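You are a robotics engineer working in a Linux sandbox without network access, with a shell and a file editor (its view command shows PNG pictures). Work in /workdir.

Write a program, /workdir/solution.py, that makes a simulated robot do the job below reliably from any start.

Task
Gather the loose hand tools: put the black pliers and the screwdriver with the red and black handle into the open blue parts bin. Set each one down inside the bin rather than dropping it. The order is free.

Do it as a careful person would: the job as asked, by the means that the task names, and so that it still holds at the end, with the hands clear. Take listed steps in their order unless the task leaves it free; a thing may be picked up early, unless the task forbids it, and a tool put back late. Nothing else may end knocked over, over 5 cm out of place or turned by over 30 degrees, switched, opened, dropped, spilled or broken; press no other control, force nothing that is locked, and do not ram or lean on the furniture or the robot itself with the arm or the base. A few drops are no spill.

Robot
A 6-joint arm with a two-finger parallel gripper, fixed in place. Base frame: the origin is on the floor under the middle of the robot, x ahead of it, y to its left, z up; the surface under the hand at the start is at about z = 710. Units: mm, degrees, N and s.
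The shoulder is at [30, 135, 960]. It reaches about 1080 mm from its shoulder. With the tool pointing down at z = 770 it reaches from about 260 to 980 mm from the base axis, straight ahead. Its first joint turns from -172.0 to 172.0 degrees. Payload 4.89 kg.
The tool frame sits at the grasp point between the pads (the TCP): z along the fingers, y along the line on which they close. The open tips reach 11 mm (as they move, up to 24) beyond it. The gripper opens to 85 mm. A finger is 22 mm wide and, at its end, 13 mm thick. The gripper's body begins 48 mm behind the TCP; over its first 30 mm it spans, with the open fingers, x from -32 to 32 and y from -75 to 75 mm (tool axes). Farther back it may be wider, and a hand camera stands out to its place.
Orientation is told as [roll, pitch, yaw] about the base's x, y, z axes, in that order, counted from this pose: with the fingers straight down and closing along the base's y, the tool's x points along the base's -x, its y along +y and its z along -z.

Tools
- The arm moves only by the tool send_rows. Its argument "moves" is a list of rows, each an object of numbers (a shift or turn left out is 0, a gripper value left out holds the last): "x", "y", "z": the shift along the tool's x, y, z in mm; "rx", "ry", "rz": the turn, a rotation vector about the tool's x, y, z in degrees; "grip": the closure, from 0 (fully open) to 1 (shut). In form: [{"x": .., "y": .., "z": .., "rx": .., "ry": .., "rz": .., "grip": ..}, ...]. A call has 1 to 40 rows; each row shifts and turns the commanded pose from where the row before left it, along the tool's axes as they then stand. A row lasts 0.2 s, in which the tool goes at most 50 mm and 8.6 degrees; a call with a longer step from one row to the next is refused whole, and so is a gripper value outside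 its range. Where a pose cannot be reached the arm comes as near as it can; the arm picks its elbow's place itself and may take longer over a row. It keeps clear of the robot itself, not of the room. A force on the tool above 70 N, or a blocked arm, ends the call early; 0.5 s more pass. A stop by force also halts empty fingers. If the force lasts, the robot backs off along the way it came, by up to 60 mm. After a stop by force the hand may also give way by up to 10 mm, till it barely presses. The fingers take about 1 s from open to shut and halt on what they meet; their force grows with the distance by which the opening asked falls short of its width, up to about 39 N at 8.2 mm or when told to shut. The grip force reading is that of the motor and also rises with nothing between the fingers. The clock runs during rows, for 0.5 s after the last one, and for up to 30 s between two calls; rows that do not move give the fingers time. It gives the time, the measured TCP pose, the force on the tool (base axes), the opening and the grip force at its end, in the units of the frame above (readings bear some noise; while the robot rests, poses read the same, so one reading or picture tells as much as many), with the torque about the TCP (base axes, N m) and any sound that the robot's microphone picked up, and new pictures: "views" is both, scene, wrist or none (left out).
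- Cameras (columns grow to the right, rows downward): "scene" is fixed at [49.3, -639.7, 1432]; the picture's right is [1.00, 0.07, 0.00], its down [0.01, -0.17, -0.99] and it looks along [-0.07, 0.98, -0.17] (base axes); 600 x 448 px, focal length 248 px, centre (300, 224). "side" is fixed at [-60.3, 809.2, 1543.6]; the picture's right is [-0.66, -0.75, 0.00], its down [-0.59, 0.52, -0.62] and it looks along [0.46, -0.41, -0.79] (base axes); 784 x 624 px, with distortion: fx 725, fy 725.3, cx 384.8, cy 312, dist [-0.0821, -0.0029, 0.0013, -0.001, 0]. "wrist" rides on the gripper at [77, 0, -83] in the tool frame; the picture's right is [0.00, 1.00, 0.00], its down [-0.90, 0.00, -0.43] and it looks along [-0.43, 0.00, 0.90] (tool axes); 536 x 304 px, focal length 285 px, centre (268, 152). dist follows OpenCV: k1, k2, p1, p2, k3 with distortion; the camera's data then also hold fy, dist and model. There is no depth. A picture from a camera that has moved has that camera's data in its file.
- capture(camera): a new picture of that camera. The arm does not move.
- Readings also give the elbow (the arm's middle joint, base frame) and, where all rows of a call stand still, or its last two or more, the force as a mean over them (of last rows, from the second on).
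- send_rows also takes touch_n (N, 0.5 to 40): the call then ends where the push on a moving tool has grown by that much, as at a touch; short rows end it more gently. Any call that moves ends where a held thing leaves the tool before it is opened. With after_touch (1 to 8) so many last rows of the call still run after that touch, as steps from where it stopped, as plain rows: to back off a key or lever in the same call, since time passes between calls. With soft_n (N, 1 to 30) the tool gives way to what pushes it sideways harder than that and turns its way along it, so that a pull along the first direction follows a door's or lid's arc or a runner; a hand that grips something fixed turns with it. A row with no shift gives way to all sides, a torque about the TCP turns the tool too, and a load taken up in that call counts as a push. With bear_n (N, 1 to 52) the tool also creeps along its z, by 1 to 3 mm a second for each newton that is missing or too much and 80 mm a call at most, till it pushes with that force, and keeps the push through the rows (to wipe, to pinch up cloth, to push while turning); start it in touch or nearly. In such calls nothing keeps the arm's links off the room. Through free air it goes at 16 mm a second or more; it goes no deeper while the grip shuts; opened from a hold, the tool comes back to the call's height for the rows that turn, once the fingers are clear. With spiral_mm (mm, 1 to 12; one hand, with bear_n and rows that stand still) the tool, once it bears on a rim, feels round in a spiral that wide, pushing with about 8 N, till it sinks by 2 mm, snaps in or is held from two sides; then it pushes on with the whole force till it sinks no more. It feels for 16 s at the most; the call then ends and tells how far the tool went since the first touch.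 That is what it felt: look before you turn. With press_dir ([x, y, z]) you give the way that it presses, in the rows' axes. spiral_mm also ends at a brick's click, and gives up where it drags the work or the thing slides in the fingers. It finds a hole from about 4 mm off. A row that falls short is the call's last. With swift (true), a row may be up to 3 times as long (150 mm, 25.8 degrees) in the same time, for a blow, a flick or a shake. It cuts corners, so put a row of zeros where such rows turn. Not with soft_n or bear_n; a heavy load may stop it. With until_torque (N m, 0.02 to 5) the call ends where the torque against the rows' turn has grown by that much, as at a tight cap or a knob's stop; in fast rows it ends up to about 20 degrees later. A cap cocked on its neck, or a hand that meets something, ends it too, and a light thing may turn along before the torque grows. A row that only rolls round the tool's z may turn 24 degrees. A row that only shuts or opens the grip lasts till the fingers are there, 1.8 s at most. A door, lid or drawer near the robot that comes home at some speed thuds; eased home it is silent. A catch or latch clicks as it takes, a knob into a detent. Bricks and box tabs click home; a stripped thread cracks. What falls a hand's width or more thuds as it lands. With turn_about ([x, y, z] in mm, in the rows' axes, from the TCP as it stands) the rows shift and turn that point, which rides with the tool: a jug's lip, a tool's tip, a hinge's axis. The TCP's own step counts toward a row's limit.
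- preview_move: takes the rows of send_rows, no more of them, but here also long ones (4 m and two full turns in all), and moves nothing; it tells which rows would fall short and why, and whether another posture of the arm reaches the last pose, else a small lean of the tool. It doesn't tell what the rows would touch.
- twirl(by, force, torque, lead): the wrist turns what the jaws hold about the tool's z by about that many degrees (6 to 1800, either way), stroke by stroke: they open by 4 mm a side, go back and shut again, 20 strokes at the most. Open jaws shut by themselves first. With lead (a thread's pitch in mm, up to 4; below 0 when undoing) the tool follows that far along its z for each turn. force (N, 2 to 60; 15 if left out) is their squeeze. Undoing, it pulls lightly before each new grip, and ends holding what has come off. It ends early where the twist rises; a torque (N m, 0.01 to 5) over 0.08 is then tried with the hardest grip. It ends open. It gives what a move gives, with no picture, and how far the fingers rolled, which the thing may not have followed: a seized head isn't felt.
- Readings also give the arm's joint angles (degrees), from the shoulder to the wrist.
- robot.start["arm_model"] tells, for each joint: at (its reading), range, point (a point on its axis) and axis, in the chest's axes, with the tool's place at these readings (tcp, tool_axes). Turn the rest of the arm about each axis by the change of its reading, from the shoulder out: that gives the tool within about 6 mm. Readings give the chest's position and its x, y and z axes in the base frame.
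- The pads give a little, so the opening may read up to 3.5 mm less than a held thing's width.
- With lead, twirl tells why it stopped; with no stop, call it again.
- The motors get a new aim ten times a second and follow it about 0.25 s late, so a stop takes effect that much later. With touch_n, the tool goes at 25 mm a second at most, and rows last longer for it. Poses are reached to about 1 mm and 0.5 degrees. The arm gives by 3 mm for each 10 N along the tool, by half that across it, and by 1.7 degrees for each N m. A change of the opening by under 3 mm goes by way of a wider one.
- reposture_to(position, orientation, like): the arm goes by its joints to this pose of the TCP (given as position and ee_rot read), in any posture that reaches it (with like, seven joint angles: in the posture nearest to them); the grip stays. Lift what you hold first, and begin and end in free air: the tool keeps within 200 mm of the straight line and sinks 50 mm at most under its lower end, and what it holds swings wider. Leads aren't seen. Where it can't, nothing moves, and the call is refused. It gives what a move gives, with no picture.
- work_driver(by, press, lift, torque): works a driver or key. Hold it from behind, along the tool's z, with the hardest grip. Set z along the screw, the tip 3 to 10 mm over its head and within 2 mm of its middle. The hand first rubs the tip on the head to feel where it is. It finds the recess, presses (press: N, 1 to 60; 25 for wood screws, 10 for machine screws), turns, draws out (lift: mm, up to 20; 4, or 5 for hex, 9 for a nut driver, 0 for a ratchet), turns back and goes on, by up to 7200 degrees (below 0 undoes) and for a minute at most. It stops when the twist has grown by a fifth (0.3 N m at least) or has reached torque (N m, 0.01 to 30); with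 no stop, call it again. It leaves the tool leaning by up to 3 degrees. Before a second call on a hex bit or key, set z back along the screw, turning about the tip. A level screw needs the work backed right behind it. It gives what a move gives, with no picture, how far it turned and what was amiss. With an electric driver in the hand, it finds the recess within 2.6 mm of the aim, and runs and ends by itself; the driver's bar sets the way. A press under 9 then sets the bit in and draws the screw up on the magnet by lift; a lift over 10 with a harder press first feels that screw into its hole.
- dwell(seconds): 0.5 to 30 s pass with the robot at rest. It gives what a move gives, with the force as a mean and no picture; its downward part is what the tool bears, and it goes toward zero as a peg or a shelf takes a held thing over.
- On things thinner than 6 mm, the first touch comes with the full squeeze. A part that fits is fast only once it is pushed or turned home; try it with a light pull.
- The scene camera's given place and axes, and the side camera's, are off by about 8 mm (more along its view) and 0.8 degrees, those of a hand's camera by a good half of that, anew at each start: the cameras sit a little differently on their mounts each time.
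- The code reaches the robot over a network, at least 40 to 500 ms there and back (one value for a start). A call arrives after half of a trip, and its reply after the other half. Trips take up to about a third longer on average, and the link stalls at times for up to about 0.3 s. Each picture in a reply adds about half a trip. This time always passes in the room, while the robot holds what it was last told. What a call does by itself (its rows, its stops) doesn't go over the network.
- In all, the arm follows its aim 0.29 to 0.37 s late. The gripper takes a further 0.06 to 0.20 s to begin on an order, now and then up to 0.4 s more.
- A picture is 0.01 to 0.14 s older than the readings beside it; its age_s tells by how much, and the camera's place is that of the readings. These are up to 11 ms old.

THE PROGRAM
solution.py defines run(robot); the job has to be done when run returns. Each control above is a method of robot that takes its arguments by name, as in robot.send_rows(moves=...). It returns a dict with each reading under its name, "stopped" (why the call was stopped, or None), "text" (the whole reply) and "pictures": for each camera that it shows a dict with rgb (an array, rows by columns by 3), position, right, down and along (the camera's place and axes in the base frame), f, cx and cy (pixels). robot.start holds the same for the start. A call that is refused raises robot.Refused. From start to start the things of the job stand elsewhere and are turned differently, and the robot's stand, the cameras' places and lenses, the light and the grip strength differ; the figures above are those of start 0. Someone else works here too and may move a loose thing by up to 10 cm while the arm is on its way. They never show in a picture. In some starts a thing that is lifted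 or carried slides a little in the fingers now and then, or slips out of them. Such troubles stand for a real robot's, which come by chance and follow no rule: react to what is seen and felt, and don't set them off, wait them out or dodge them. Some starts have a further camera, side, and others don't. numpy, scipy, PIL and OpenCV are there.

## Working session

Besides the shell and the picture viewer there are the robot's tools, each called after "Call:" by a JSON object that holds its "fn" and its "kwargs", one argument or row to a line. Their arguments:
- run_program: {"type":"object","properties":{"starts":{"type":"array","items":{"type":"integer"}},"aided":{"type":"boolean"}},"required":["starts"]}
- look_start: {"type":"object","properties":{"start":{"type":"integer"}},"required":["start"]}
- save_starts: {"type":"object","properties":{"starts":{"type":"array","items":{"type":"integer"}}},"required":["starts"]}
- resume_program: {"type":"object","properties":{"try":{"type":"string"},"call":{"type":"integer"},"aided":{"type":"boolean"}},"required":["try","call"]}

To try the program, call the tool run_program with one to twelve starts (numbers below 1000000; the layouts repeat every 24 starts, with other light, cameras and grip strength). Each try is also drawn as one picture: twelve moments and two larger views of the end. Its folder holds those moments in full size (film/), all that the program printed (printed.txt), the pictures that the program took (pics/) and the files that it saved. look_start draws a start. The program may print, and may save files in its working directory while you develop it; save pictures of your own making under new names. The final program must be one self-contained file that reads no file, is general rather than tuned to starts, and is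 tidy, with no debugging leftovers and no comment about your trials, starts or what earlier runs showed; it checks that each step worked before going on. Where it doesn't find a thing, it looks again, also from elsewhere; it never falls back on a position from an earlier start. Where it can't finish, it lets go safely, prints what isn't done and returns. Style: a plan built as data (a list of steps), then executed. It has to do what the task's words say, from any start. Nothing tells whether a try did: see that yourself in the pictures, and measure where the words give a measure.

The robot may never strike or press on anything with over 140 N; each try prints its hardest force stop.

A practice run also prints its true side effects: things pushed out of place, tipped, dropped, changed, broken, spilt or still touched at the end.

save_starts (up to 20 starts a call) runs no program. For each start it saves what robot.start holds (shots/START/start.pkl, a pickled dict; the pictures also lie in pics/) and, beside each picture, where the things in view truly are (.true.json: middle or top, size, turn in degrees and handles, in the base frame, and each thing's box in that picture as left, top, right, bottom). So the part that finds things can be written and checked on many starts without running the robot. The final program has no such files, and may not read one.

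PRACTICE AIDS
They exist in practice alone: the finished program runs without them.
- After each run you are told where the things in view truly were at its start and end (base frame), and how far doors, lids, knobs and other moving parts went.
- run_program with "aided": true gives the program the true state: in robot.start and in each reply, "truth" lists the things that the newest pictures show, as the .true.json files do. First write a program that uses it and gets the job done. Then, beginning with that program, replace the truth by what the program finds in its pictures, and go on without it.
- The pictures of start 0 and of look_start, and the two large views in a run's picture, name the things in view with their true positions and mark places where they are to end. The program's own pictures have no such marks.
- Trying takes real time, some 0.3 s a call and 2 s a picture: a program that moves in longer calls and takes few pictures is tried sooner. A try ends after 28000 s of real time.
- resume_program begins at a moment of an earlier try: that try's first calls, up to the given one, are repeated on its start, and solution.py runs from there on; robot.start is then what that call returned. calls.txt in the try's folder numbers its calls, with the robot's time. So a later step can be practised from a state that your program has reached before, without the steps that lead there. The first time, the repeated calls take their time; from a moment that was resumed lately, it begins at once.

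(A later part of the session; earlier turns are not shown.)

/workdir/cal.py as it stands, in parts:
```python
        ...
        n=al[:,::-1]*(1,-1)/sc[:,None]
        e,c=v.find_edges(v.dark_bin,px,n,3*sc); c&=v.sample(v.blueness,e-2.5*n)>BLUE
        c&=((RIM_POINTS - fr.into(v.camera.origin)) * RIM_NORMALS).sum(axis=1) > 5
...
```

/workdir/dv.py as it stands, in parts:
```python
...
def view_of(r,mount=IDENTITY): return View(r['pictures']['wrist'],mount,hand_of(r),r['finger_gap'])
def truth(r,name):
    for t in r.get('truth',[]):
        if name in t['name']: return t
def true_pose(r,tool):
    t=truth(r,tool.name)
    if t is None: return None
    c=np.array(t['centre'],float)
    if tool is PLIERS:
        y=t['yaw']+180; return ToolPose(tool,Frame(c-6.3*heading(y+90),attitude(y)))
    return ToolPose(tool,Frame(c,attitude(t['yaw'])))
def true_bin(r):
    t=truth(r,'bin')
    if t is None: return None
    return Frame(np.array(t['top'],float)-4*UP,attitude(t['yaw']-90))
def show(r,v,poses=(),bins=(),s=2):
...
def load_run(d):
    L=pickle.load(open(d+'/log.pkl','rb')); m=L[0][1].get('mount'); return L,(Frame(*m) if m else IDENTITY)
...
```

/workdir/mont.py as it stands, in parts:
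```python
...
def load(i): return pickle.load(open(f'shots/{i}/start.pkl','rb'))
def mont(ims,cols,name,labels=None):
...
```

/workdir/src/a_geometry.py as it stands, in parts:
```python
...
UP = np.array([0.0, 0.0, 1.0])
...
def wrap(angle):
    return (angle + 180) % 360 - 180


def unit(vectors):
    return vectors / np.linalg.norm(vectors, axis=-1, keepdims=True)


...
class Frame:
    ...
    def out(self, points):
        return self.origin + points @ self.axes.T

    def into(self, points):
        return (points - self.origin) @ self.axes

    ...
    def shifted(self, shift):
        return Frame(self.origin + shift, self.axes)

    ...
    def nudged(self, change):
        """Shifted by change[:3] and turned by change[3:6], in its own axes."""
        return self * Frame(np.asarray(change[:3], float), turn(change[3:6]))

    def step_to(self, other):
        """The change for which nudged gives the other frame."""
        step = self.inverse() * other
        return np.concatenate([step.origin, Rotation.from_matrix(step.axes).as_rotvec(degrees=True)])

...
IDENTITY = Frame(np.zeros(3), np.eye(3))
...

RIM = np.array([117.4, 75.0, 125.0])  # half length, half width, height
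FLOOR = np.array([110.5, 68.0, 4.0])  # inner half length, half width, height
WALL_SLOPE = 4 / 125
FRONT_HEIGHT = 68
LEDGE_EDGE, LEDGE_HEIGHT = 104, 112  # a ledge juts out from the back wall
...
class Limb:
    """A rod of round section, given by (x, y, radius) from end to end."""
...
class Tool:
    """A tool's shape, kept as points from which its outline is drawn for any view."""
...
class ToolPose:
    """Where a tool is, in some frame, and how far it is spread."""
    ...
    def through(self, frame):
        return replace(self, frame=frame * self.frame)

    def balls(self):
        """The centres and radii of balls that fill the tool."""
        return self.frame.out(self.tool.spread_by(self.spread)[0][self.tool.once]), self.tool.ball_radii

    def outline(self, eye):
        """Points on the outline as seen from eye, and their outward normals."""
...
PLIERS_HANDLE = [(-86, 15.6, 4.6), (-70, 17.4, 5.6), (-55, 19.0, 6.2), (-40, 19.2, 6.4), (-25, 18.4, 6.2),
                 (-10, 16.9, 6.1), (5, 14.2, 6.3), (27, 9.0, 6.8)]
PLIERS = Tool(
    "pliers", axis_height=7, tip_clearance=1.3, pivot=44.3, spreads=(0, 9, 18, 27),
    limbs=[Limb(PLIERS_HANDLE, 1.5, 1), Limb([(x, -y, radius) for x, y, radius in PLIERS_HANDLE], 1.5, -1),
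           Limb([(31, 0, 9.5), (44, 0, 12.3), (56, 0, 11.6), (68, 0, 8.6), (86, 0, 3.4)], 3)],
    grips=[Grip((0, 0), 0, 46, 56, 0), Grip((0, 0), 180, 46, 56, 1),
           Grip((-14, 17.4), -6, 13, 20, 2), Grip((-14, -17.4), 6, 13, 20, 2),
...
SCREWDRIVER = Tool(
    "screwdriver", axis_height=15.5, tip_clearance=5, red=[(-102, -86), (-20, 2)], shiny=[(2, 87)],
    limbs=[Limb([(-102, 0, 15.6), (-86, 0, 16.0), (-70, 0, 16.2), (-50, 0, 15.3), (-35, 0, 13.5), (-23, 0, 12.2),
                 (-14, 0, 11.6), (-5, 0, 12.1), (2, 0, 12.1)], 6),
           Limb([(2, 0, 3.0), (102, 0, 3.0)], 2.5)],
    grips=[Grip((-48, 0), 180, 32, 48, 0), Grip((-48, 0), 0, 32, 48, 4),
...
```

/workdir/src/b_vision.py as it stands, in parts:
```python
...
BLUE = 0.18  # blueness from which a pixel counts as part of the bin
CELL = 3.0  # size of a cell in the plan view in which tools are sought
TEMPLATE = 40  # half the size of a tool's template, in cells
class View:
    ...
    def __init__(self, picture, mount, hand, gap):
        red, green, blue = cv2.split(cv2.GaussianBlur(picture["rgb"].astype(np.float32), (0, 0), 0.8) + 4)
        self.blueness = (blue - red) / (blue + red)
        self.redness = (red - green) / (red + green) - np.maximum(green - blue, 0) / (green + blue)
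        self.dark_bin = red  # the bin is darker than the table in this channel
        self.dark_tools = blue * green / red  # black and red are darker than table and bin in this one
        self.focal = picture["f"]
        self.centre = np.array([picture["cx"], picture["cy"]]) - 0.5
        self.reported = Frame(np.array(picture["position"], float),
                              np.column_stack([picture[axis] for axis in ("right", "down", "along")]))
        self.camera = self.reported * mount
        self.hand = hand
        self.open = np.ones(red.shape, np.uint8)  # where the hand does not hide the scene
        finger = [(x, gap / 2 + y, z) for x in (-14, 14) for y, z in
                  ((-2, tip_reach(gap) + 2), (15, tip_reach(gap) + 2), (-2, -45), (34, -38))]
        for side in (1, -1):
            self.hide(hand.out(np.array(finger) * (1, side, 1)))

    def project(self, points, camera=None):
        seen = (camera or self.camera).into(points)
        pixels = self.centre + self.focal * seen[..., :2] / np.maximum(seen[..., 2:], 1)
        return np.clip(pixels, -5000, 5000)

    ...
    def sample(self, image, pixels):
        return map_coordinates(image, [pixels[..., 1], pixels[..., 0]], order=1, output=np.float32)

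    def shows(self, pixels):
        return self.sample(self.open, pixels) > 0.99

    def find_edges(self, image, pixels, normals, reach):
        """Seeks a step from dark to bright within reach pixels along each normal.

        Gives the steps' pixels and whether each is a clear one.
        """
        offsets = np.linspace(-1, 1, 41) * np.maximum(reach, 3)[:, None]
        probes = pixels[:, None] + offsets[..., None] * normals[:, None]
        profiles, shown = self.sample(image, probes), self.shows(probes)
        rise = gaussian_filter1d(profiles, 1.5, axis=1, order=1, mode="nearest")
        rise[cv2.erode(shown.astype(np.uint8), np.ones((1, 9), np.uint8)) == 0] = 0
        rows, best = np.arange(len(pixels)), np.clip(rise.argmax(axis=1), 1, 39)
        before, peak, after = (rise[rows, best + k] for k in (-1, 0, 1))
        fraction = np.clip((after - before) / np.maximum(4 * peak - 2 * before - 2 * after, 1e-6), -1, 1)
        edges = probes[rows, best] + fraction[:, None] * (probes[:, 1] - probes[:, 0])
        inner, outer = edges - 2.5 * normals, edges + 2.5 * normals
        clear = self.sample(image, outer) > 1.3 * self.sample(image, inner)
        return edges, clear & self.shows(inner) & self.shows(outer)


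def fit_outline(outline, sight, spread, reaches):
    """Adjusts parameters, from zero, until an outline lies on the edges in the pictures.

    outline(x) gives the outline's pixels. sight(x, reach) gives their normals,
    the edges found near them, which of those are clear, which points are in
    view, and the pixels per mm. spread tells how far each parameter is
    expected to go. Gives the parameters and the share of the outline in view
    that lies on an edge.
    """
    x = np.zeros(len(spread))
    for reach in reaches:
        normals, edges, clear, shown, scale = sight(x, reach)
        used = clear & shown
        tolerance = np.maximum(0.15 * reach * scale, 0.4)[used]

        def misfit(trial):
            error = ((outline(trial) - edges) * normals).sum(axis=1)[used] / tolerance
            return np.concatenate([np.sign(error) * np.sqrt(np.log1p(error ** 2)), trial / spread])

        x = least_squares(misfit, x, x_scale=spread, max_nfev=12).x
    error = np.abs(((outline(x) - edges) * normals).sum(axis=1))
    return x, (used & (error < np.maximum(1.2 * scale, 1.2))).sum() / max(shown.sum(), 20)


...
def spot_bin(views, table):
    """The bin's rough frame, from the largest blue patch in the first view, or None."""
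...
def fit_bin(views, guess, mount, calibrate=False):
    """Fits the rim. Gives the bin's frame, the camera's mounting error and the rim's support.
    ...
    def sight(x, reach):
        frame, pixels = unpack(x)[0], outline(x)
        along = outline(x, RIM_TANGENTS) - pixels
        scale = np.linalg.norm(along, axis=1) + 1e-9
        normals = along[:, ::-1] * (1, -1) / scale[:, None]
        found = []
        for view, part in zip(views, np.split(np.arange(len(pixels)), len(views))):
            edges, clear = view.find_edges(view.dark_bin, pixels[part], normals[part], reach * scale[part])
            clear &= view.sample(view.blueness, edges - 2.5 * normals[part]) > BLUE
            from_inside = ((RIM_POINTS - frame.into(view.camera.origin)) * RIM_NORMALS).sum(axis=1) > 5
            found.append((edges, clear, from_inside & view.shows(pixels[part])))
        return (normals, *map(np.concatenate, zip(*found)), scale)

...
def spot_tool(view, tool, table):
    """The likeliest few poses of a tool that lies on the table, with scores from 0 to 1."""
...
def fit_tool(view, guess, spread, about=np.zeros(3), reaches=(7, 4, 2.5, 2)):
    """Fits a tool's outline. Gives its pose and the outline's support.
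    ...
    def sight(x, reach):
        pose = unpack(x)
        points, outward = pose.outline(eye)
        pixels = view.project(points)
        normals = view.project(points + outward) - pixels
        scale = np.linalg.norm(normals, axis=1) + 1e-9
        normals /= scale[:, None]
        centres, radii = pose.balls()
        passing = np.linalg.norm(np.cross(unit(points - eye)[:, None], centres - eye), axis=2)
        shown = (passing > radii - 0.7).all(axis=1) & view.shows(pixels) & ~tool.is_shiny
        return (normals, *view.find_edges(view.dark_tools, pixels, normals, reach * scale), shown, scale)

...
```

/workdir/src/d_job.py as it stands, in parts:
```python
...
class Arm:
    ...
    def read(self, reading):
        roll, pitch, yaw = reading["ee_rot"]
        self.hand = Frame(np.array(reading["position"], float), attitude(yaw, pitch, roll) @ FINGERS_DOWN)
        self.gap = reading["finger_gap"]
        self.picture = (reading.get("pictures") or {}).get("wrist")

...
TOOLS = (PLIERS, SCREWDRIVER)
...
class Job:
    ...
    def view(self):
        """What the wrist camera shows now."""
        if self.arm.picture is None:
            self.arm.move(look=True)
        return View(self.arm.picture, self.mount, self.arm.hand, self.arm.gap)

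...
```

View /workdir/v/m.png

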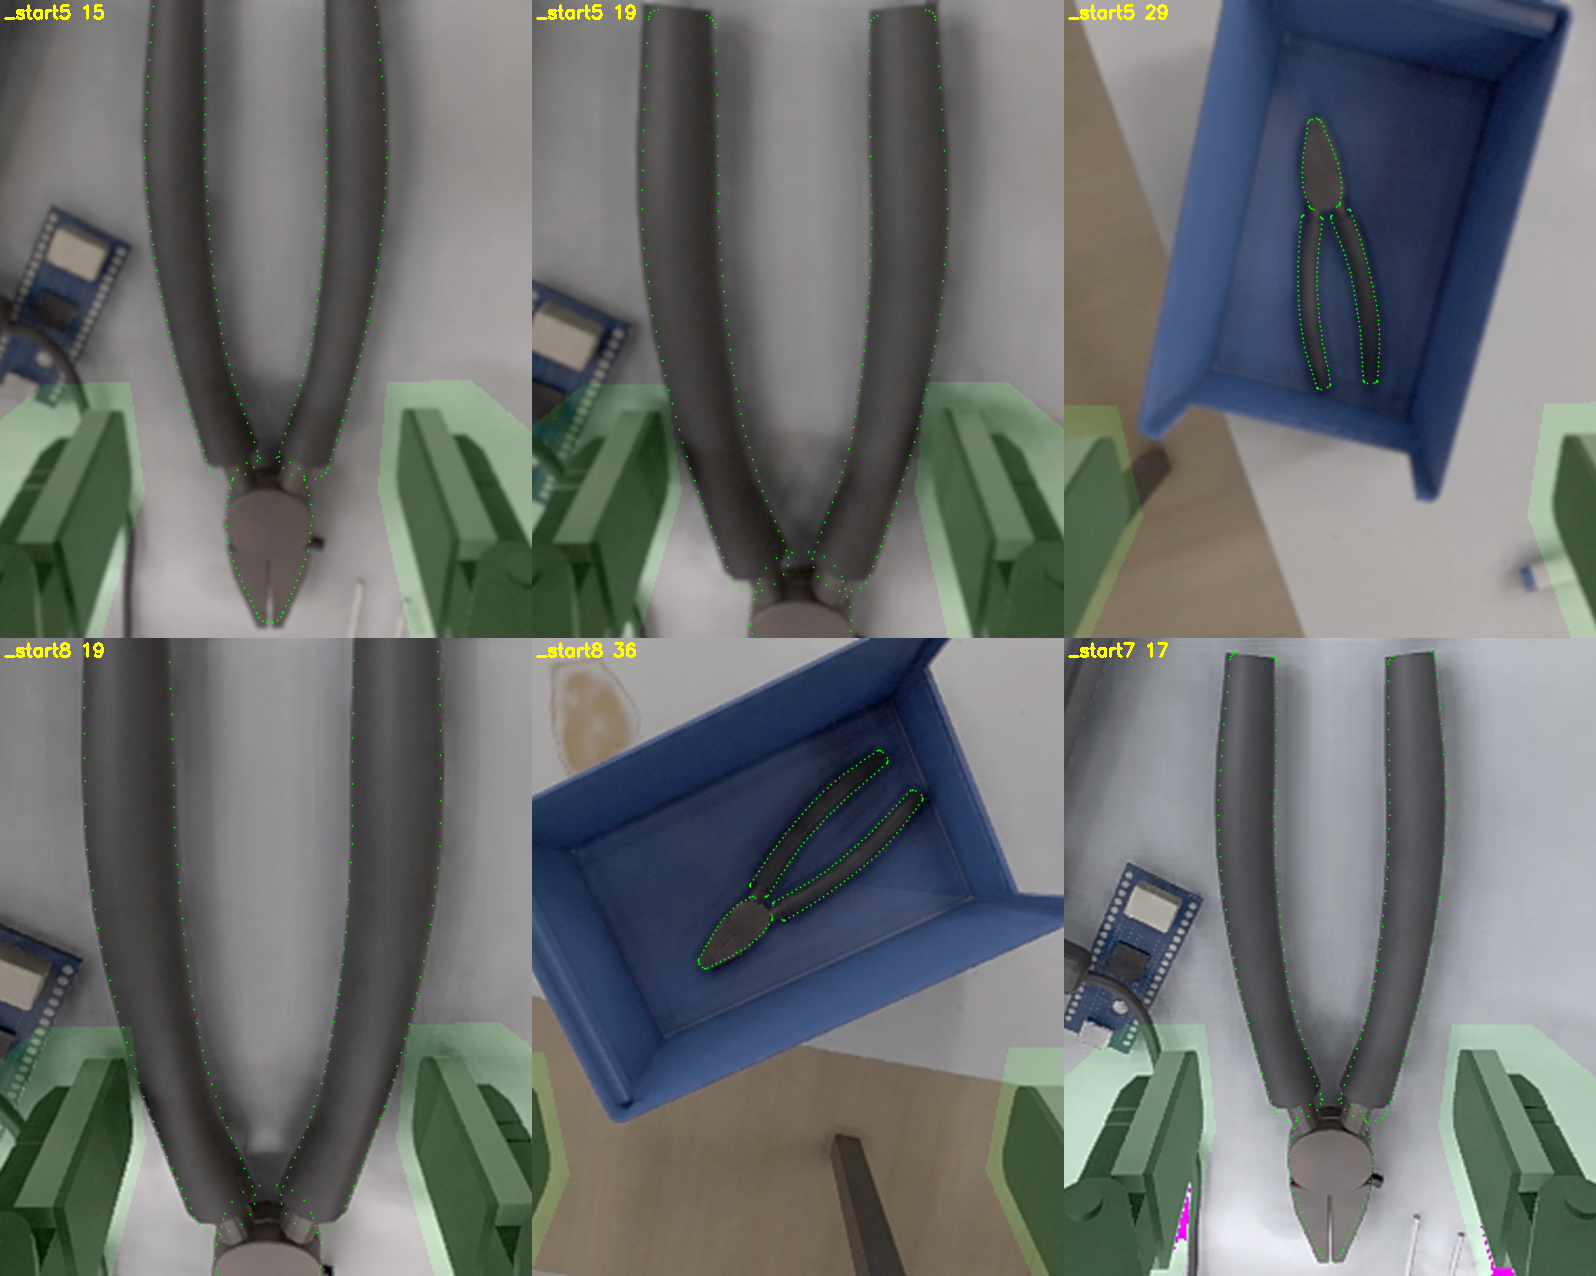

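```bash
cd /workdir && python - <<'EOF'
import re
p='src/a_geometry.py'; s=open(p).read()
s=s.replace('RIM = np.array([117.4, 75.0, 125.0])','RIM = np.array([117.1, 75.0, 123.8])').replace('FRONT_HEIGHT = 68','FRONT_HEIGHT = 66.7')
s=s.replace('(27, 9.0, 6.8)]','(25, 9.5, 6.8)]')
open(p,'w').write(s)
p='src/b_vision.py'; s=open(p).read()
old=s[s.index('    def find_edges'):s.index('def fit_outline')]
new='''    def find_edges(self, pixels, normals, reach, tint):
        """Seeks a step within reach pixels along each normal: to a brighter colour, or to a bluer one
        (tint 1) or a less blue one (tint -1). Gives the steps' pixels and whether each is a clear one.
        """
        offsets = np.linspace(-1, 1, 41) * np.maximum(reach, 3)[:, None]
        probes = pixels[:, None] + offsets[..., None] * normals[:, None]
        rise = sum(np.maximum(sign * gaussian_filter1d(self.sample(image, probes), 1.5, order=1, mode="nearest"), 0)
                   for sign, image in ((1, self.brightness), (tint, self.blue_over_red)))
        rise[cv2.erode(self.shows(probes).astype(np.uint8), np.ones((1, 9), np.uint8)) == 0] = 0
        rows, best = np.arange(len(pixels)), np.clip(rise.argmax(axis=1), 1, 39)
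        before, peak, after = (rise[rows, best + k] for k in (-1, 0, 1))
        fraction = np.clip((after - before) / np.maximum(4 * peak - 2 * before - 2 * after, 1e-6), -1, 1)
        edges = probes[rows, best] + fraction[:, None] * (probes[:, 1] - probes[:, 0])
        inner, outer = edges - 2.5 * normals, edges + 2.5 * normals
        brighter = self.sample(self.brightness, outer) > 1.3 * self.sample(self.brightness, inner)
        tinted = tint * (self.sample(self.blueness, outer) - self.sample(self.blueness, inner)) > 0.1
        return edges + EDGE_BLEED * brighter[:, None] * normals, (brighter | tinted) & self.shows(inner) & self.shows(outer)


'''
s=s.replace(old,new)
s=s.replace('''        self.dark_bin = red  # the bin is darker than the table in this channel
''','''        self.brightness, self.blue_over_red = green, blue - red
''')
s=s.replace('''CELL = 3.0 ''','''EDGE_BLEED = 0.3  # pixels by which a bright ground eats into a dark thing
CELL = 3.0 ''')
s=s.replace("view.find_edges(view.dark_bin, pixels[part], normals[part], reach * scale[part])","view.find_edges(pixels[part], normals[part], reach * scale[part], -1)")
s=s.replace("view.find_edges(view.dark_tools, pixels, normals, reach * scale)","view.find_edges(pixels, normals, reach * scale, 1)")
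open(p,'w').write(s)
EOF
sed -i 's/v.find_edges(v.dark_bin,px,n,3\*sc)/v.find_edges(px,n,3*sc,-1)/' cal.py && python cal.py
cat > t4.py <<'EOF'
from dv import *
for d in sorted(glob.glob('runs/00[78]_*')):
    L,m=load_run(d)
    ks=[k for k,(t,r) in enumerate(L[:12]) if t.startswith('find_bin/look') and r.get('pictures')]
    tb=true_bin(L[ks[-1]][1]); views=[view_of(L[k][1]) for k in ks]
    fr,m2,sup=fit_bin(views,spot_bin(views,710),IDENTITY,True)
    print(d,len(ks),tb.step_to(fr),IDENTITY.step_to(m2),round(sup,2))
EOF
python t4.py
```

```text
[116.92  74.77 123.84  66.86 116.97 123.68   0.13]
[[-0.31 -0.61 -0.42  4.45 -2.93 -1.7  -0.03  0.12  0.22]
 [ 0.    0.48 -0.18 -0.11 -0.32 -7.1  -0.25  0.25 -0.26]
 [ 0.64 -0.74  0.01 -2.32 -4.04 -2.84  0.4   0.03  0.38]
 [-0.45 -0.3   0.49  1.78 -1.53 -3.    0.46  0.43 -0.03]
 [-0.15  0.38 -0.02  3.75 -1.07  6.55 -0.15  0.43  0.35]
 [ 0.24  0.38 -0.5   4.49 -1.02  0.34  0.1  -0.33  0.53]
 [ 0.61  0.77 -0.22 -1.23 -2.75 -5.04  0.03 -0.06  0.05]
 [-0.03 -1.38  0.05 -1.09 -0.88  9.    0.3   0.29  0.41]]
[0.2, 0.28, 0.25, 0.26, 0.22, 0.29, 0.22, 0.21]
runs/007_start0 5 [-0.3 -0.6 -3.1  0.   0.  -0.3] [ 4.3 -3.4  1.3 -0.   0.2  0.1] 0.99
runs/007_start3 5 [ 0.1  0.4  0.9  0.   0.  -0.4] [-0.2  0.1 -8.1 -0.2  0.2 -0.1] 1.0
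runs/008_start1 6 [ 0.6 -0.9 -0.4  0.   0.   0.5] [-2.6 -4.5 -2.7  0.3  0.2 -0.1] 1.0
runs/008_start10 6 [-0.5 -0.3  0.4  0.   0.   0.6] [ 2.  -1.2 -3.4  0.5  0.4 -0.1] 0.99
runs/008_start18 6 [-0.1  0.4  0.   0.   0.   0.1] [ 3.9 -1.   6.5 -0.1  0.4  0.2] 1.0
runs/008_start5 6 [ 0.1  0.  -1.4  0.   0.  -0.3] [ 3.8 -2.1  1.5 -0.  -0.2  0.3] 1.0
runs/008_start7 6 [ 0.7  0.8  0.4  0.   0.  -0.4] [-1.1 -2.5 -5.5  0.1 -0.1  0.2] 1.0
runs/008_start8 6 [ 0.  -1.4  0.5  0.   0.   0. ] [-0.9 -0.5  8.5  0.4  0.3  0.4] 1.0
```

```bash
cd /workdir && sed -i 's/RIM = np.array(\[117.1, 75.0, 123.8\])/RIM = np.array([117.0, 74.8, 123.8])/' src/a_geometry.py && nproc && cat > t5.py <<'EOF'
from dv import *
import multiprocessing as mp
cv2.setNumThreads(1)
M=pickle.load(open('mounts.pkl','rb'))
REST=(4,4,1,.5,.5,4,4)
def one(d):
    L,m=load_run(d); out=[]; last={}; tb=None; seen=set()
    if d in M: m=IDENTITY.nudged(M[d][3:])
    for k,(tag,r) in enumerate(L):
        tb=true_bin(r) or tb
        for t in TOOLS: last[t]=true_pose(r,t) or last.get(t)
        if not(tag.startswith('find_') and r.get('pictures')) or r['position'][2]<950 or tb is None: continue
        key=tuple(np.round(np.r_[np.array(r['position'])/15,r['ee_rot'][2]/10,[p.frame.origin[0]/10 if p else 0 for p in last.values()]]))
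        if key in seen: continue
        seen.add(key)
        v=view_of(r,m)
        for t in TOOLS:
            tp=true_pose(r,t)
            if tp is not None and tp.frame.origin[2]>760: continue
            inb=tp is not None and (np.abs(tb.into(tp.frame.origin)[:2])<RIM[:2]).all()
            vis=0 if tp is None else v.shows(v.project(tp.balls()[0])).mean()
            if inb: vis=vis*float((np.abs(tb.into(v.camera.origin)[:2])<(170,90)).all())
            got=False
            for p,sc in spot_tool(v,t,710):
                if sc<.25: continue
                if (np.abs(tb.into(p.frame.origin)[:2])<RIM[:2]).all(): p=p.through(IDENTITY.shifted(4*UP))
                f,sup=fit_tool(v,p,REST)
                ok=tp is not None and np.linalg.norm((f.frame.origin-tp.frame.origin)[:2])<20 and abs(wrap(f.frame.yaw-tp.frame.yaw))<12
                got|=ok
                out.append((d[5:],k,t.name,ok,inb,vis,sc,sup,tp.frame.step_to(f.frame) if ok else None,np.linalg.norm(v.camera.origin-f.frame.origin)))
            if vis>.9 and not got: out.append((d[5:],k,t.name,'MISS',inb,vis,0,0,None,0))
    return out
if __name__=='__main__':
    R=sum(mp.Pool().map(one,sorted(sum((glob.glob('runs/'+a) for a in sys.argv[1:]),[]))),[])
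    pickle.dump(R,open('t5.pkl','wb'))
    for n in('pliers','screwdriver'):
        for inb in(False,True):
            T=[x for x in R if x[2]==n and x[3]is not False and x[3]!='MISS' and x[3] and x[4]==inb and x[5]>.9]
            if T: print(n,'inbin',inb,len(T),'score%',np.percentile([x[6]*100 for x in T],[0,10,50]),'sup%',np.percentile([x[7]*100 for x in T],[0,10,50]),'err',np.abs([x[8] for x in T]).mean(0))
        print(' miss',[x[:2]+x[4:5] for x in R if x[2]==n and x[3]=='MISS'])
        F=sorted([x for x in R if x[2]==n and x[3]!='MISS' and not x[3]],key=lambda x:-x[6]-x[7])
        print(' false',len(F),[(x[0][4:],x[1],round(x[6],2),round(float(x[7]),2)) for x in F[:8]])
        T=sorted([x for x in R if x[2]==n and x[3]!='MISS' and x[3] and x[5]>.9],key=lambda x:x[6]+x[7])
        print(' weak',[(x[0][4:],x[1],int(x[4]),round(x[6],2),round(float(x[7]),2),int(x[9])) for x in T[:8]])
EOF
time python t5.py '00[78]_*'
```

```text
2
Still running in the background as job /tmp/bash_jobs.1000/db8131de84be (pid 2448).
```

```bash
cat /tmp/bash_jobs.1000/db8131de84be/std{out,err}
```

```text
2
pliers inbin False 23 score% [58.7 71.6 78.8] sup% [71.4 80.4 87.5] err [0.9 0.9 2.2 0.  0.4 0.2]
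pliers inbin True 65 score% [33.3 36.4 58. ] sup% [44.4 50.6 65.9] err [0.6 0.5 2.4 0.  0.2 0.4]
 miss []
 false 843 [('start10', 31, 0.6, 0.51), ('start18', 46, 0.41, 0.67), ('start18', 98, 0.4, 0.68), ('start7', 66, 0.37, 0.7), ('start7', 6, 0.39, 0.66), ('start18', 80, 0.39, 0.64), ('start7', 9, 0.42, 0.59), ('start10', 35, 0.46, 0.56)]
 weak [('start5', 206, 1, 0.35, 0.45, 387), ('start5', 235, 1, 0.34, 0.51, 505), ('start5', 208, 1, 0.33, 0.52, 504), ('start5', 84, 1, 0.34, 0.52, 504), ('start5', 56, 1, 0.33, 0.55, 506), ('start5', 77, 1, 0.34, 0.56, 386), ('start5', 118, 1, 0.36, 0.54, 506), ('start1', 177, 1, 0.42, 0.51, 389)]
screwdriver inbin False 54 score% [48.8 61.7 74.3] sup% [40.2 64.2 85.8] err [2.2 1.5 1.6 0.  0.4 1.1]
screwdriver inbin True 37 score% [36.9 38.  59.4] sup% [46.1 65.3 72.5] err [1.6 1.3 1.1 0.  0.2 0.9]
 miss [('008_start5', 77, np.True_)]
 false 601 [('start0', 10, 0.77, 0.82), ('start1', 307, 0.58, 0.7), ('start5', 4, 0.7, 0.57), ('start1', 211, 0.72, 0.55), ('start7', 2, 0.76, 0.5), ('start1', 180, 0.72, 0.54), ('start8', 63, 0.78, 0.47), ('start8', 44, 0.78, 0.45)]
 weak [('start5', 118, 1, 0.41, 0.46, 497), ('start18', 81, 0, 0.49, 0.4, 426), ('start18', 85, 0, 0.5, 0.4, 448), ('start18', 83, 0, 0.49, 0.42, 450), ('start5', 56, 1, 0.4, 0.53, 499), ('start5', 208, 1, 0.37, 0.67, 498), ('start5', 141, 1, 0.4, 0.66, 396), ('start5', 84, 1, 0.37, 0.71, 497)]

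real	12m50.581s
user	21m3.897s
sys	0m3.820s
```

```bash
cd /workdir && cat > t6.py <<'EOF'
import os; os.environ['OMP_NUM_THREADS']='1'; os.environ['OPENBLAS_NUM_THREADS']='1'
from dv import *
M=pickle.load(open('mounts.pkl','rb'))
ims=[];lab=[]; C={}
for a in sys.argv[1:]:
    d,k,t=a.split(':'); d='runs/'+d; k=int(k); t=PLIERS if t=='p' else SCREWDRIVER
    if d not in C: C[d]=load_run(d)
    L,m=C[d]
    if d in M: m=IDENTITY.nudged(M[d][3:])
    r=L[k][1]; v=view_of(r,m); t0=time.time(); sp=spot_tool(v,t,710); t1=time.time()
    fits=[(fit_tool(v,p,(4,4,2,.5,.5,4,4)),sc) for p,sc in sp]
    print(a,[(round(sc,2),round(float(f[1]),2)) for f,sc in fits],round(t1-t0,1),round(time.time()-t1,1))
    best=max(fits,key=lambda x:x[0][1]+x[1])[0][0]
    im=show(r,v,[best],s=2); c=v.project(best.frame.origin)*2; x=int(np.clip(c[0]-266,0,im.shape[1]-532)); y=int(np.clip(c[1]-220,0,im.shape[0]-440))
    ims.append(im[y:y+440,x:x+532]);lab.append(a[4:])
mont(ims,3,'v/m.png',lab)
EOF
python t6.py 008_start5:56:p 008_start5:77:s 008_start18:81:s 008_start1:177:p 008_start18:46:p 008_start7:66:p 008_start10:31:p 007_start0:10:s 008_start1:307:s
```

```text
008_start5:56:p [(0.33, 0.3), (0.33, 0.48), (0.28, 0.19)] 3.1 1.2
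008_start5:77:s [(0.41, 0.43), (0.37, 0.43), (0.36, 0.54)] 1.1 1.2
008_start18:81:s [(0.5, 0.27), (0.49, 0.41), (0.3, 0.13)] 0.4 1.0
008_start1:177:p [(0.42, 0.54), (0.32, 0.31), (0.29, 0.28)] 1.2 1.3
008_start18:46:p [(0.73, 0.82), (0.41, 0.68), (0.35, 0.25)] 1.1 1.2
008_start7:66:p [(0.69, 0.62), (0.37, 0.71), (0.34, 0.37)] 1.9 1.1
008_start10:31:p [(0.6, 0.46), (0.38, 0.48), (0.37, 0.5)] 1.5 1.1
007_start0:10:s [(0.77, 0.8), (0.71, 0.75), (0.32, 0.35)] 0.4 0.9
008_start1:307:s [(0.58, 0.79), (0.58, 0.69), (0.41, 0.21)] 1.0 1.0
```

View /workdir/v/m.png

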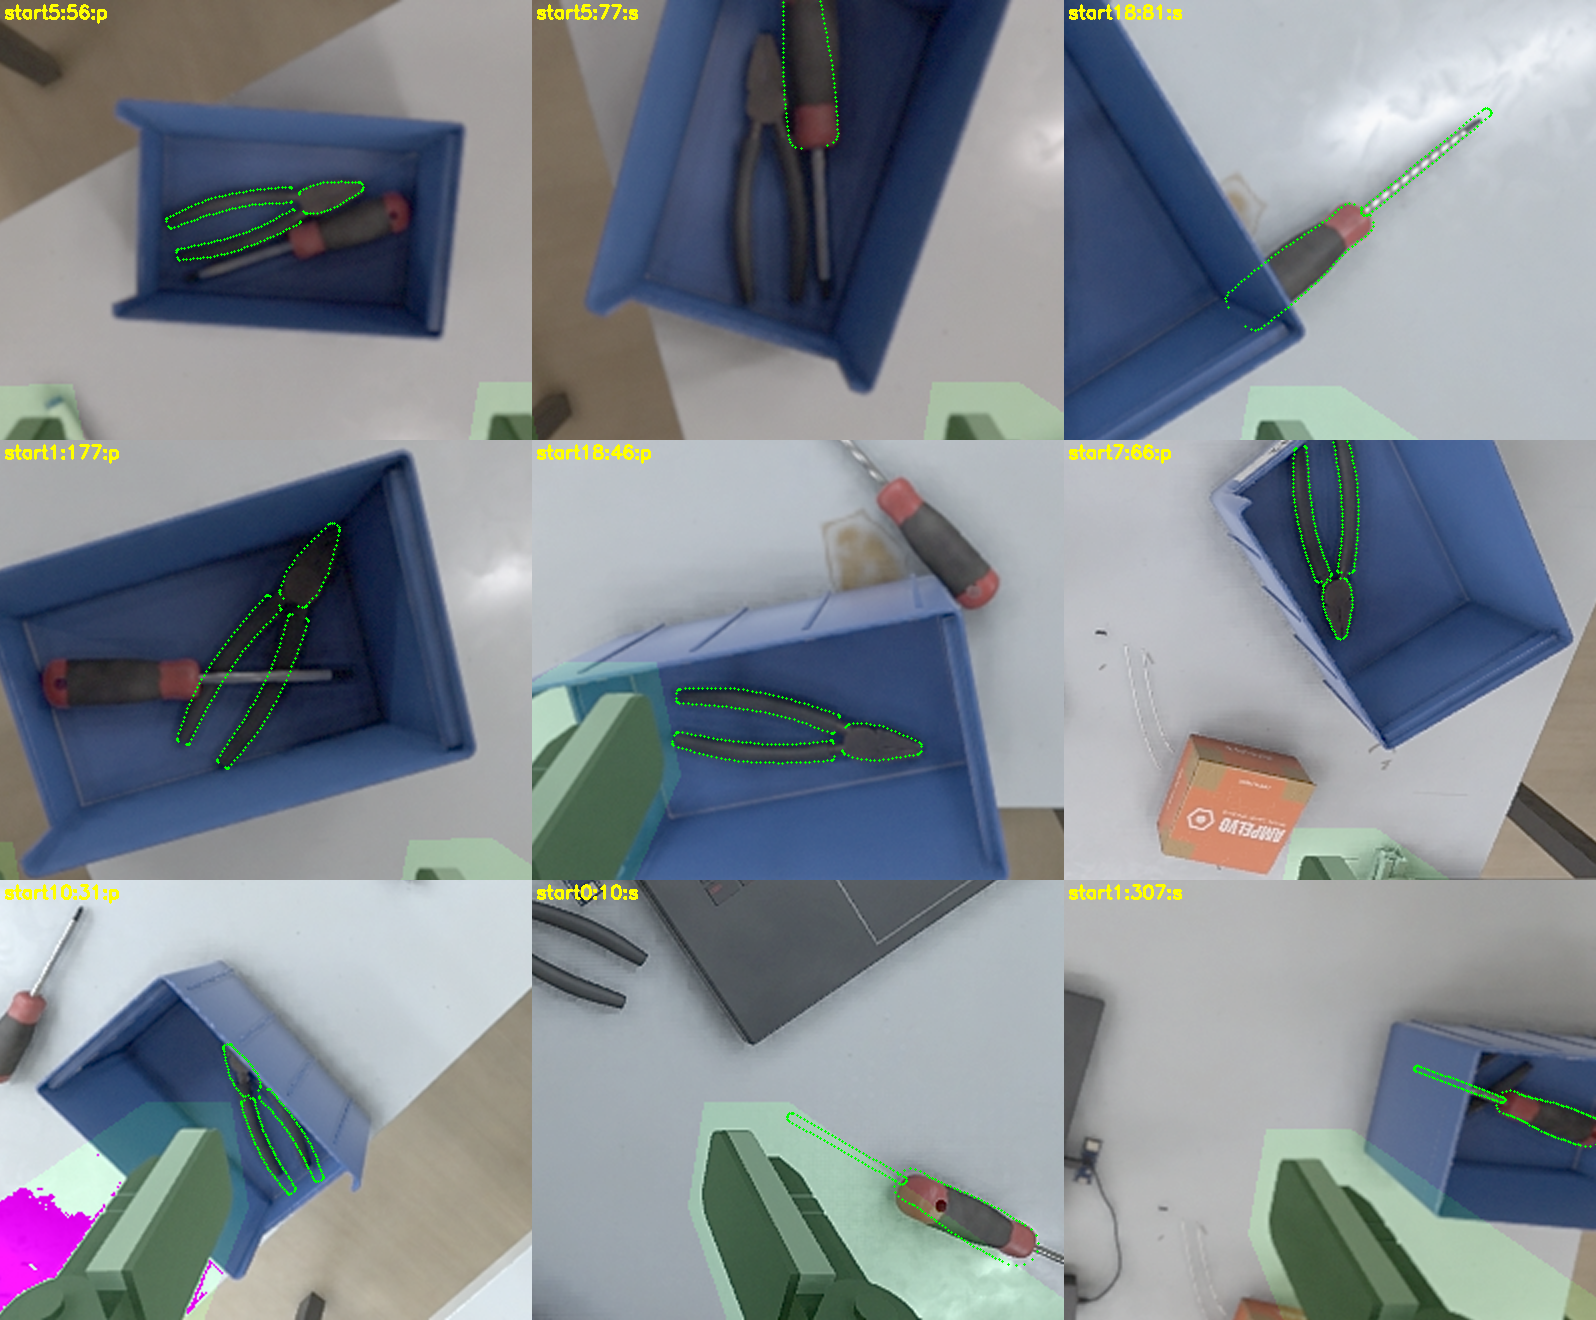

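```bash
cd /workdir && sed -i '1i import os; os.environ["OMP_NUM_THREADS"]=os.environ["OPENBLAS_NUM_THREADS"]="1"' dv.py && cat > cal2.py <<'EOF'
from dv import *
M=pickle.load(open('mounts.pkl','rb'))
name=sys.argv[1]; T0=PLIERS if name=='p' else SCREWDRIVER
if name=='p':
    H=np.array(PLIERS_HANDLE,float); HD=np.array([(31, 0, 9.5), (44, 0, 12.3), (56, 0, 11.6), (68, 0, 8.6), (86, 0, 3.4)],float)
    def shape(x):
        h=H.copy(); h[:,1]+=x[:8]; h[:,2]+=x[8:16]; h[0,0]+=x[16]; h[-1,0]+=x[17]; d=HD.copy(); d[:,2]+=x[18:23]; d[-1,0]+=x[23]
        return h,d
    def make(x):
        h,d=shape(x); return Tool('pliers',7,1,[Limb(h,1.5,1),Limb(h*(1,-1,1),1.5,-1),Limb(d,3)],[],pivot=44.3)
    N=24
else:
    H=np.array([(-102, 0, 15.6), (-86, 0, 16.0), (-70, 0, 16.2), (-50, 0, 15.3), (-35, 0, 13.5), (-23, 0, 12.2),(-14, 0, 11.6), (-5, 0, 12.1), (2, 0, 12.1)],float)
    def shape(x):
        h=H.copy(); h[:,2]+=x[:9]; h[0,0]+=x[9]; h[-1,0]+=x[10]; return h,6+x[11],102+x[12]
    def make(x):
        h,r,e=shape(x); return Tool('screwdriver',15.5,1,[Limb(h,r),Limb([(2, 0, 3.0), (e, 0, 3.0)], 2.5)],[],shiny=[(2,87)])
    N=13
eps=[]
for d in M:
    L,_=load_run(d); m=IDENTITY.nudged(M[d][3:]); E={}
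    for k,(tag,r) in enumerate(L[:130]):
        if not r.get('pictures') or not tag.startswith(('pick_up','find_tool')) or r['finger_force']>5: continue
        tp=true_pose(r,T0)
        if tp is None or abs(truth(r,T0.name)['centre'][2]-(717 if name=='p' else 725))>0.5 or truth(r,T0.name)['tilt']>1: continue
        v=view_of(r,m)
        if np.linalg.norm(v.camera.origin-tp.frame.origin)>430 or v.shows(v.project(tp.balls()[0])).mean()<.5: continue
        E.setdefault(tuple(np.round(tp.frame.origin[:2]/3)),[tp,[]])[1].append(v)
    eps+=[(tp,vs[:4]) for tp,vs in E.values() if len(vs)>2][:1]
print(len(eps),[len(e[1]) for e in eps])
x=np.zeros(N+3*len(eps)+2)
def poses(x,tool): return [ToolPose(tool,tp.frame.nudged([*x[N+3*i:N+3*i+2],x[-1],0,x[-2],x[N+3*i+2]])) for i,(tp,_) in enumerate(eps)]
import builtins
_ls=np.linspace
for it in range(3):
    tool=make(x); obs=[]
    for p,(tp,vs) in zip(poses(x,tool),eps):
        for v in vs:
            eye=v.camera.origin; P,O=p.outline(eye); px=v.project(P); n=v.project(P+O)-px; sc=np.linalg.norm(n,axis=1); n/=sc[:,None]
            c,rad=p.balls(); ps=np.linalg.norm(np.cross(unit(P-eye)[:,None],c-eye),axis=2)
            sh=(ps>rad-.7).all(1)&v.shows(px)&~tool.is_shiny
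            e,cl=v.find_edges(px,n,(3.5,2,2)[it]*sc,1); obs.append((e,n,sh&cl,sc))
    def res(y):
        t=make(y)
        if len(t.radii)!=len(tool.radii): return r0+1e3
        R=[]; o=iter(obs)
        for p,(tp,vs) in zip(poses(y,t),eps):
            for v in vs:
                e,n,u,sc=next(o); R.append((((v.project(p.outline(v.camera.origin)[0])-e)*n).sum(1)/np.maximum(.3*sc,.4))[u])
        return np.concatenate(R+[y[:N]*2,y[N:-2]*5,y[-2:]*(3,100)])
    r0=res(x); x=least_squares(res,x,loss='cauchy',max_nfev=8,diff_step=None).x
    np.set_printoptions(precision=2); print(np.std(r0),np.median(np.abs(res(x))),x[-2:])
print(shape(x)); print(x[N:-2].reshape(-1,3).T)
EOF
(time python cal2.py p) > /tmp/p.txt 2>&1 & (time python cal2.py s) > /tmp/s.txt 2>&1; wait; cat /tmp/p.txt /tmp/s.txt
```

```text
8 [3, 3, 3, 3, 3, 3, 4, 3]
3.0750871210747044 1.6865036881973792 [0. 0.]
2.6788526124863625 1.6698989700526108 [0. 0.]
2.6788526124863625 1.6698989700526108 [0. 0.]
(array([[-86. ,  15.6,   4.6],
       [-70. ,  17.4,   5.6],
       [-55. ,  19. ,   6.2],
       [-40. ,  19.2,   6.4],
       [-25. ,  18.4,   6.2],
       [-10. ,  16.9,   6.1],
       [  5. ,  14.2,   6.3],
       [ 25. ,   9.5,   6.8]]), array([[31. ,  0. ,  9.5],
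       [44. ,  0. , 12.3],
       [56. ,  0. , 11.6],
       [68. ,  0. ,  8.6],
       [86. ,  0. ,  3.4]]))
[[0. 0. 0. 0. 0. 0. 0. 0.]
 [0. 0. 0. 0. 0. 0. 0. 0.]
 [0. 0. 0. 0. 0. 0. 0. 0.]]

real	0m6.001s
user	0m5.143s
sys	0m0.624s
8 [3, 3, 3, 4, 3, 4, 3, 3]
3.1647762864771005 0.6854265468343557 [ 0.65 -0.  ]
1.5381205206365618 0.7049733787306736 [ 0.67 -0.  ]
1.5264699226460605 0.704886677406685 [ 0.67 -0.  ]
(array([[-101.23,    0.  ,   15.57],
       [ -86.  ,    0.  ,   16.51],
       [ -70.  ,    0.  ,   16.35],
       [ -50.  ,    0.  ,   16.15],
       [ -35.  ,    0.  ,   14.41],
       [ -23.  ,    0.  ,   11.65],
       [ -14.  ,    0.  ,   12.38],
       [  -5.  ,    0.  ,   12.12],
       [   0.78,    0.  ,   12.  ]]), np.float64(6.9887702736062245), np.float64(101.69803726054485))
[[-0.03 -0.01 -0.3  -0.14 -0.11 -0.06  0.17 -0.09]
 [-0.33 -0.76  0.23  0.76  0.26 -0.44 -0.77 -0.29]
 [-0.26 -0.4  -0.6  -0.3  -0.61 -0.31 -0.46 -0.98]]

real	0m11.194s
user	0m10.589s
sys	0m0.538s
```

```bash
cd /workdir && sed -i 's/^def poses(x,tool)/if name=="p": x[17]=1.0\ndef poses(x,tool)/' cal2.py && python cal2.py p
```

```text
8 [3, 3, 3, 3, 3, 3, 4, 3]
3.1687632238941568 0.6310697455113647 [-0.29 -0.1 ]
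1.8258624551253122 0.5931274761060712 [-0.44 -0.06]
1.6968099375434385 0.6049881817683309 [-0.44 -0.06]
(array([[-86.03,  15.91,   4.94],
       [-70.  ,  17.65,   6.15],
       [-55.  ,  19.12,   6.68],
       [-40.  ,  19.43,   6.67],
       [-25.  ,  18.57,   6.57],
       [-10.  ,  17.05,   6.25],
       [  5.  ,  14.43,   6.44],
       [ 24.97,   9.2 ,   7.45]]), array([[31.  ,  0.  ,  9.95],
       [44.  ,  0.  , 12.89],
       [56.  ,  0.  , 12.29],
       [68.  ,  0.  ,  9.74],
       [86.33,  0.  ,  4.29]]))
[[-0.01 -0.24  0.31  0.13 -0.16 -0.3  -0.13  0.01]
 [ 0.15 -1.22  0.31 -1.29 -0.16 -0.24 -0.32 -0.07]
 [ 0.04  0.22  0.12  0.21  0.19  0.07  0.05 -0.11]]
```

```bash
cd /workdir && python - <<'EOF'
from dv import *
from PIL import Image
ims=[];lab=[]
for s in (0,1,2,4,6,9):
    st=pickle.load(open(f'shots/{s}/start.pkl','rb'))
    P=st['pictures']; a=P['side']['rgb'] if 'side' in P else P['scene']['rgb']
    ims.append(cv2.resize(a,(520,414),interpolation=cv2.INTER_AREA)); lab.append(s)
mont(ims,3,'v/m.png',lab)
for f in sorted(glob.glob('shots/0/pics/*.true.json'))[:3]:
    print(f,[(t['name'],t.get('centre',t.get('top')),t.get('size')) for t in (lambda j: j if isinstance(j,list) else j.get('things',j))(json.load(open(f)))])
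EOF
```

```text
shots/0/pics/000_scene.true.json [('black pliers', [677.0, 605.0, 717.0], [172.0, 38.0, 14.0]), ('parts bin', [311.0, 645.0, 714.0], [136.0, 221.0]), ('cross screwdriver', [419.0, 257.0, 725.0], [204.0, 34.0, 31.0]), ('space bar', [749.0, 376.0, 731.0], None), ('black laptop', [789.0, 360.0, 720.0], [360.0, 255.0, 21.0])]
shots/0/pics/000_side.true.json [('black pliers', [677.0, 605.0, 717.0], [172.0, 38.0, 14.0]), ('parts bin', [311.0, 645.0, 714.0], [136.0, 221.0]), ('cross screwdriver', [419.0, 257.0, 725.0], [204.0, 34.0, 31.0]), ('space bar', [749.0, 376.0, 731.0], None), ('black laptop', [789.0, 360.0, 720.0], [360.0, 255.0, 21.0])]
shots/0/pics/000_wrist.true.json [('black pliers', [677.0, 605.0, 717.0], [172.0, 38.0, 14.0]), ('parts bin', [311.0, 645.0, 714.0], [136.0, 221.0]), ('cross screwdriver', [419.0, 257.0, 725.0], [204.0, 34.0, 31.0]), ('space bar', [749.0, 376.0, 731.0], None), ('black laptop', [789.0, 360.0, 720.0], [360.0, 255.0, 21.0])]
```

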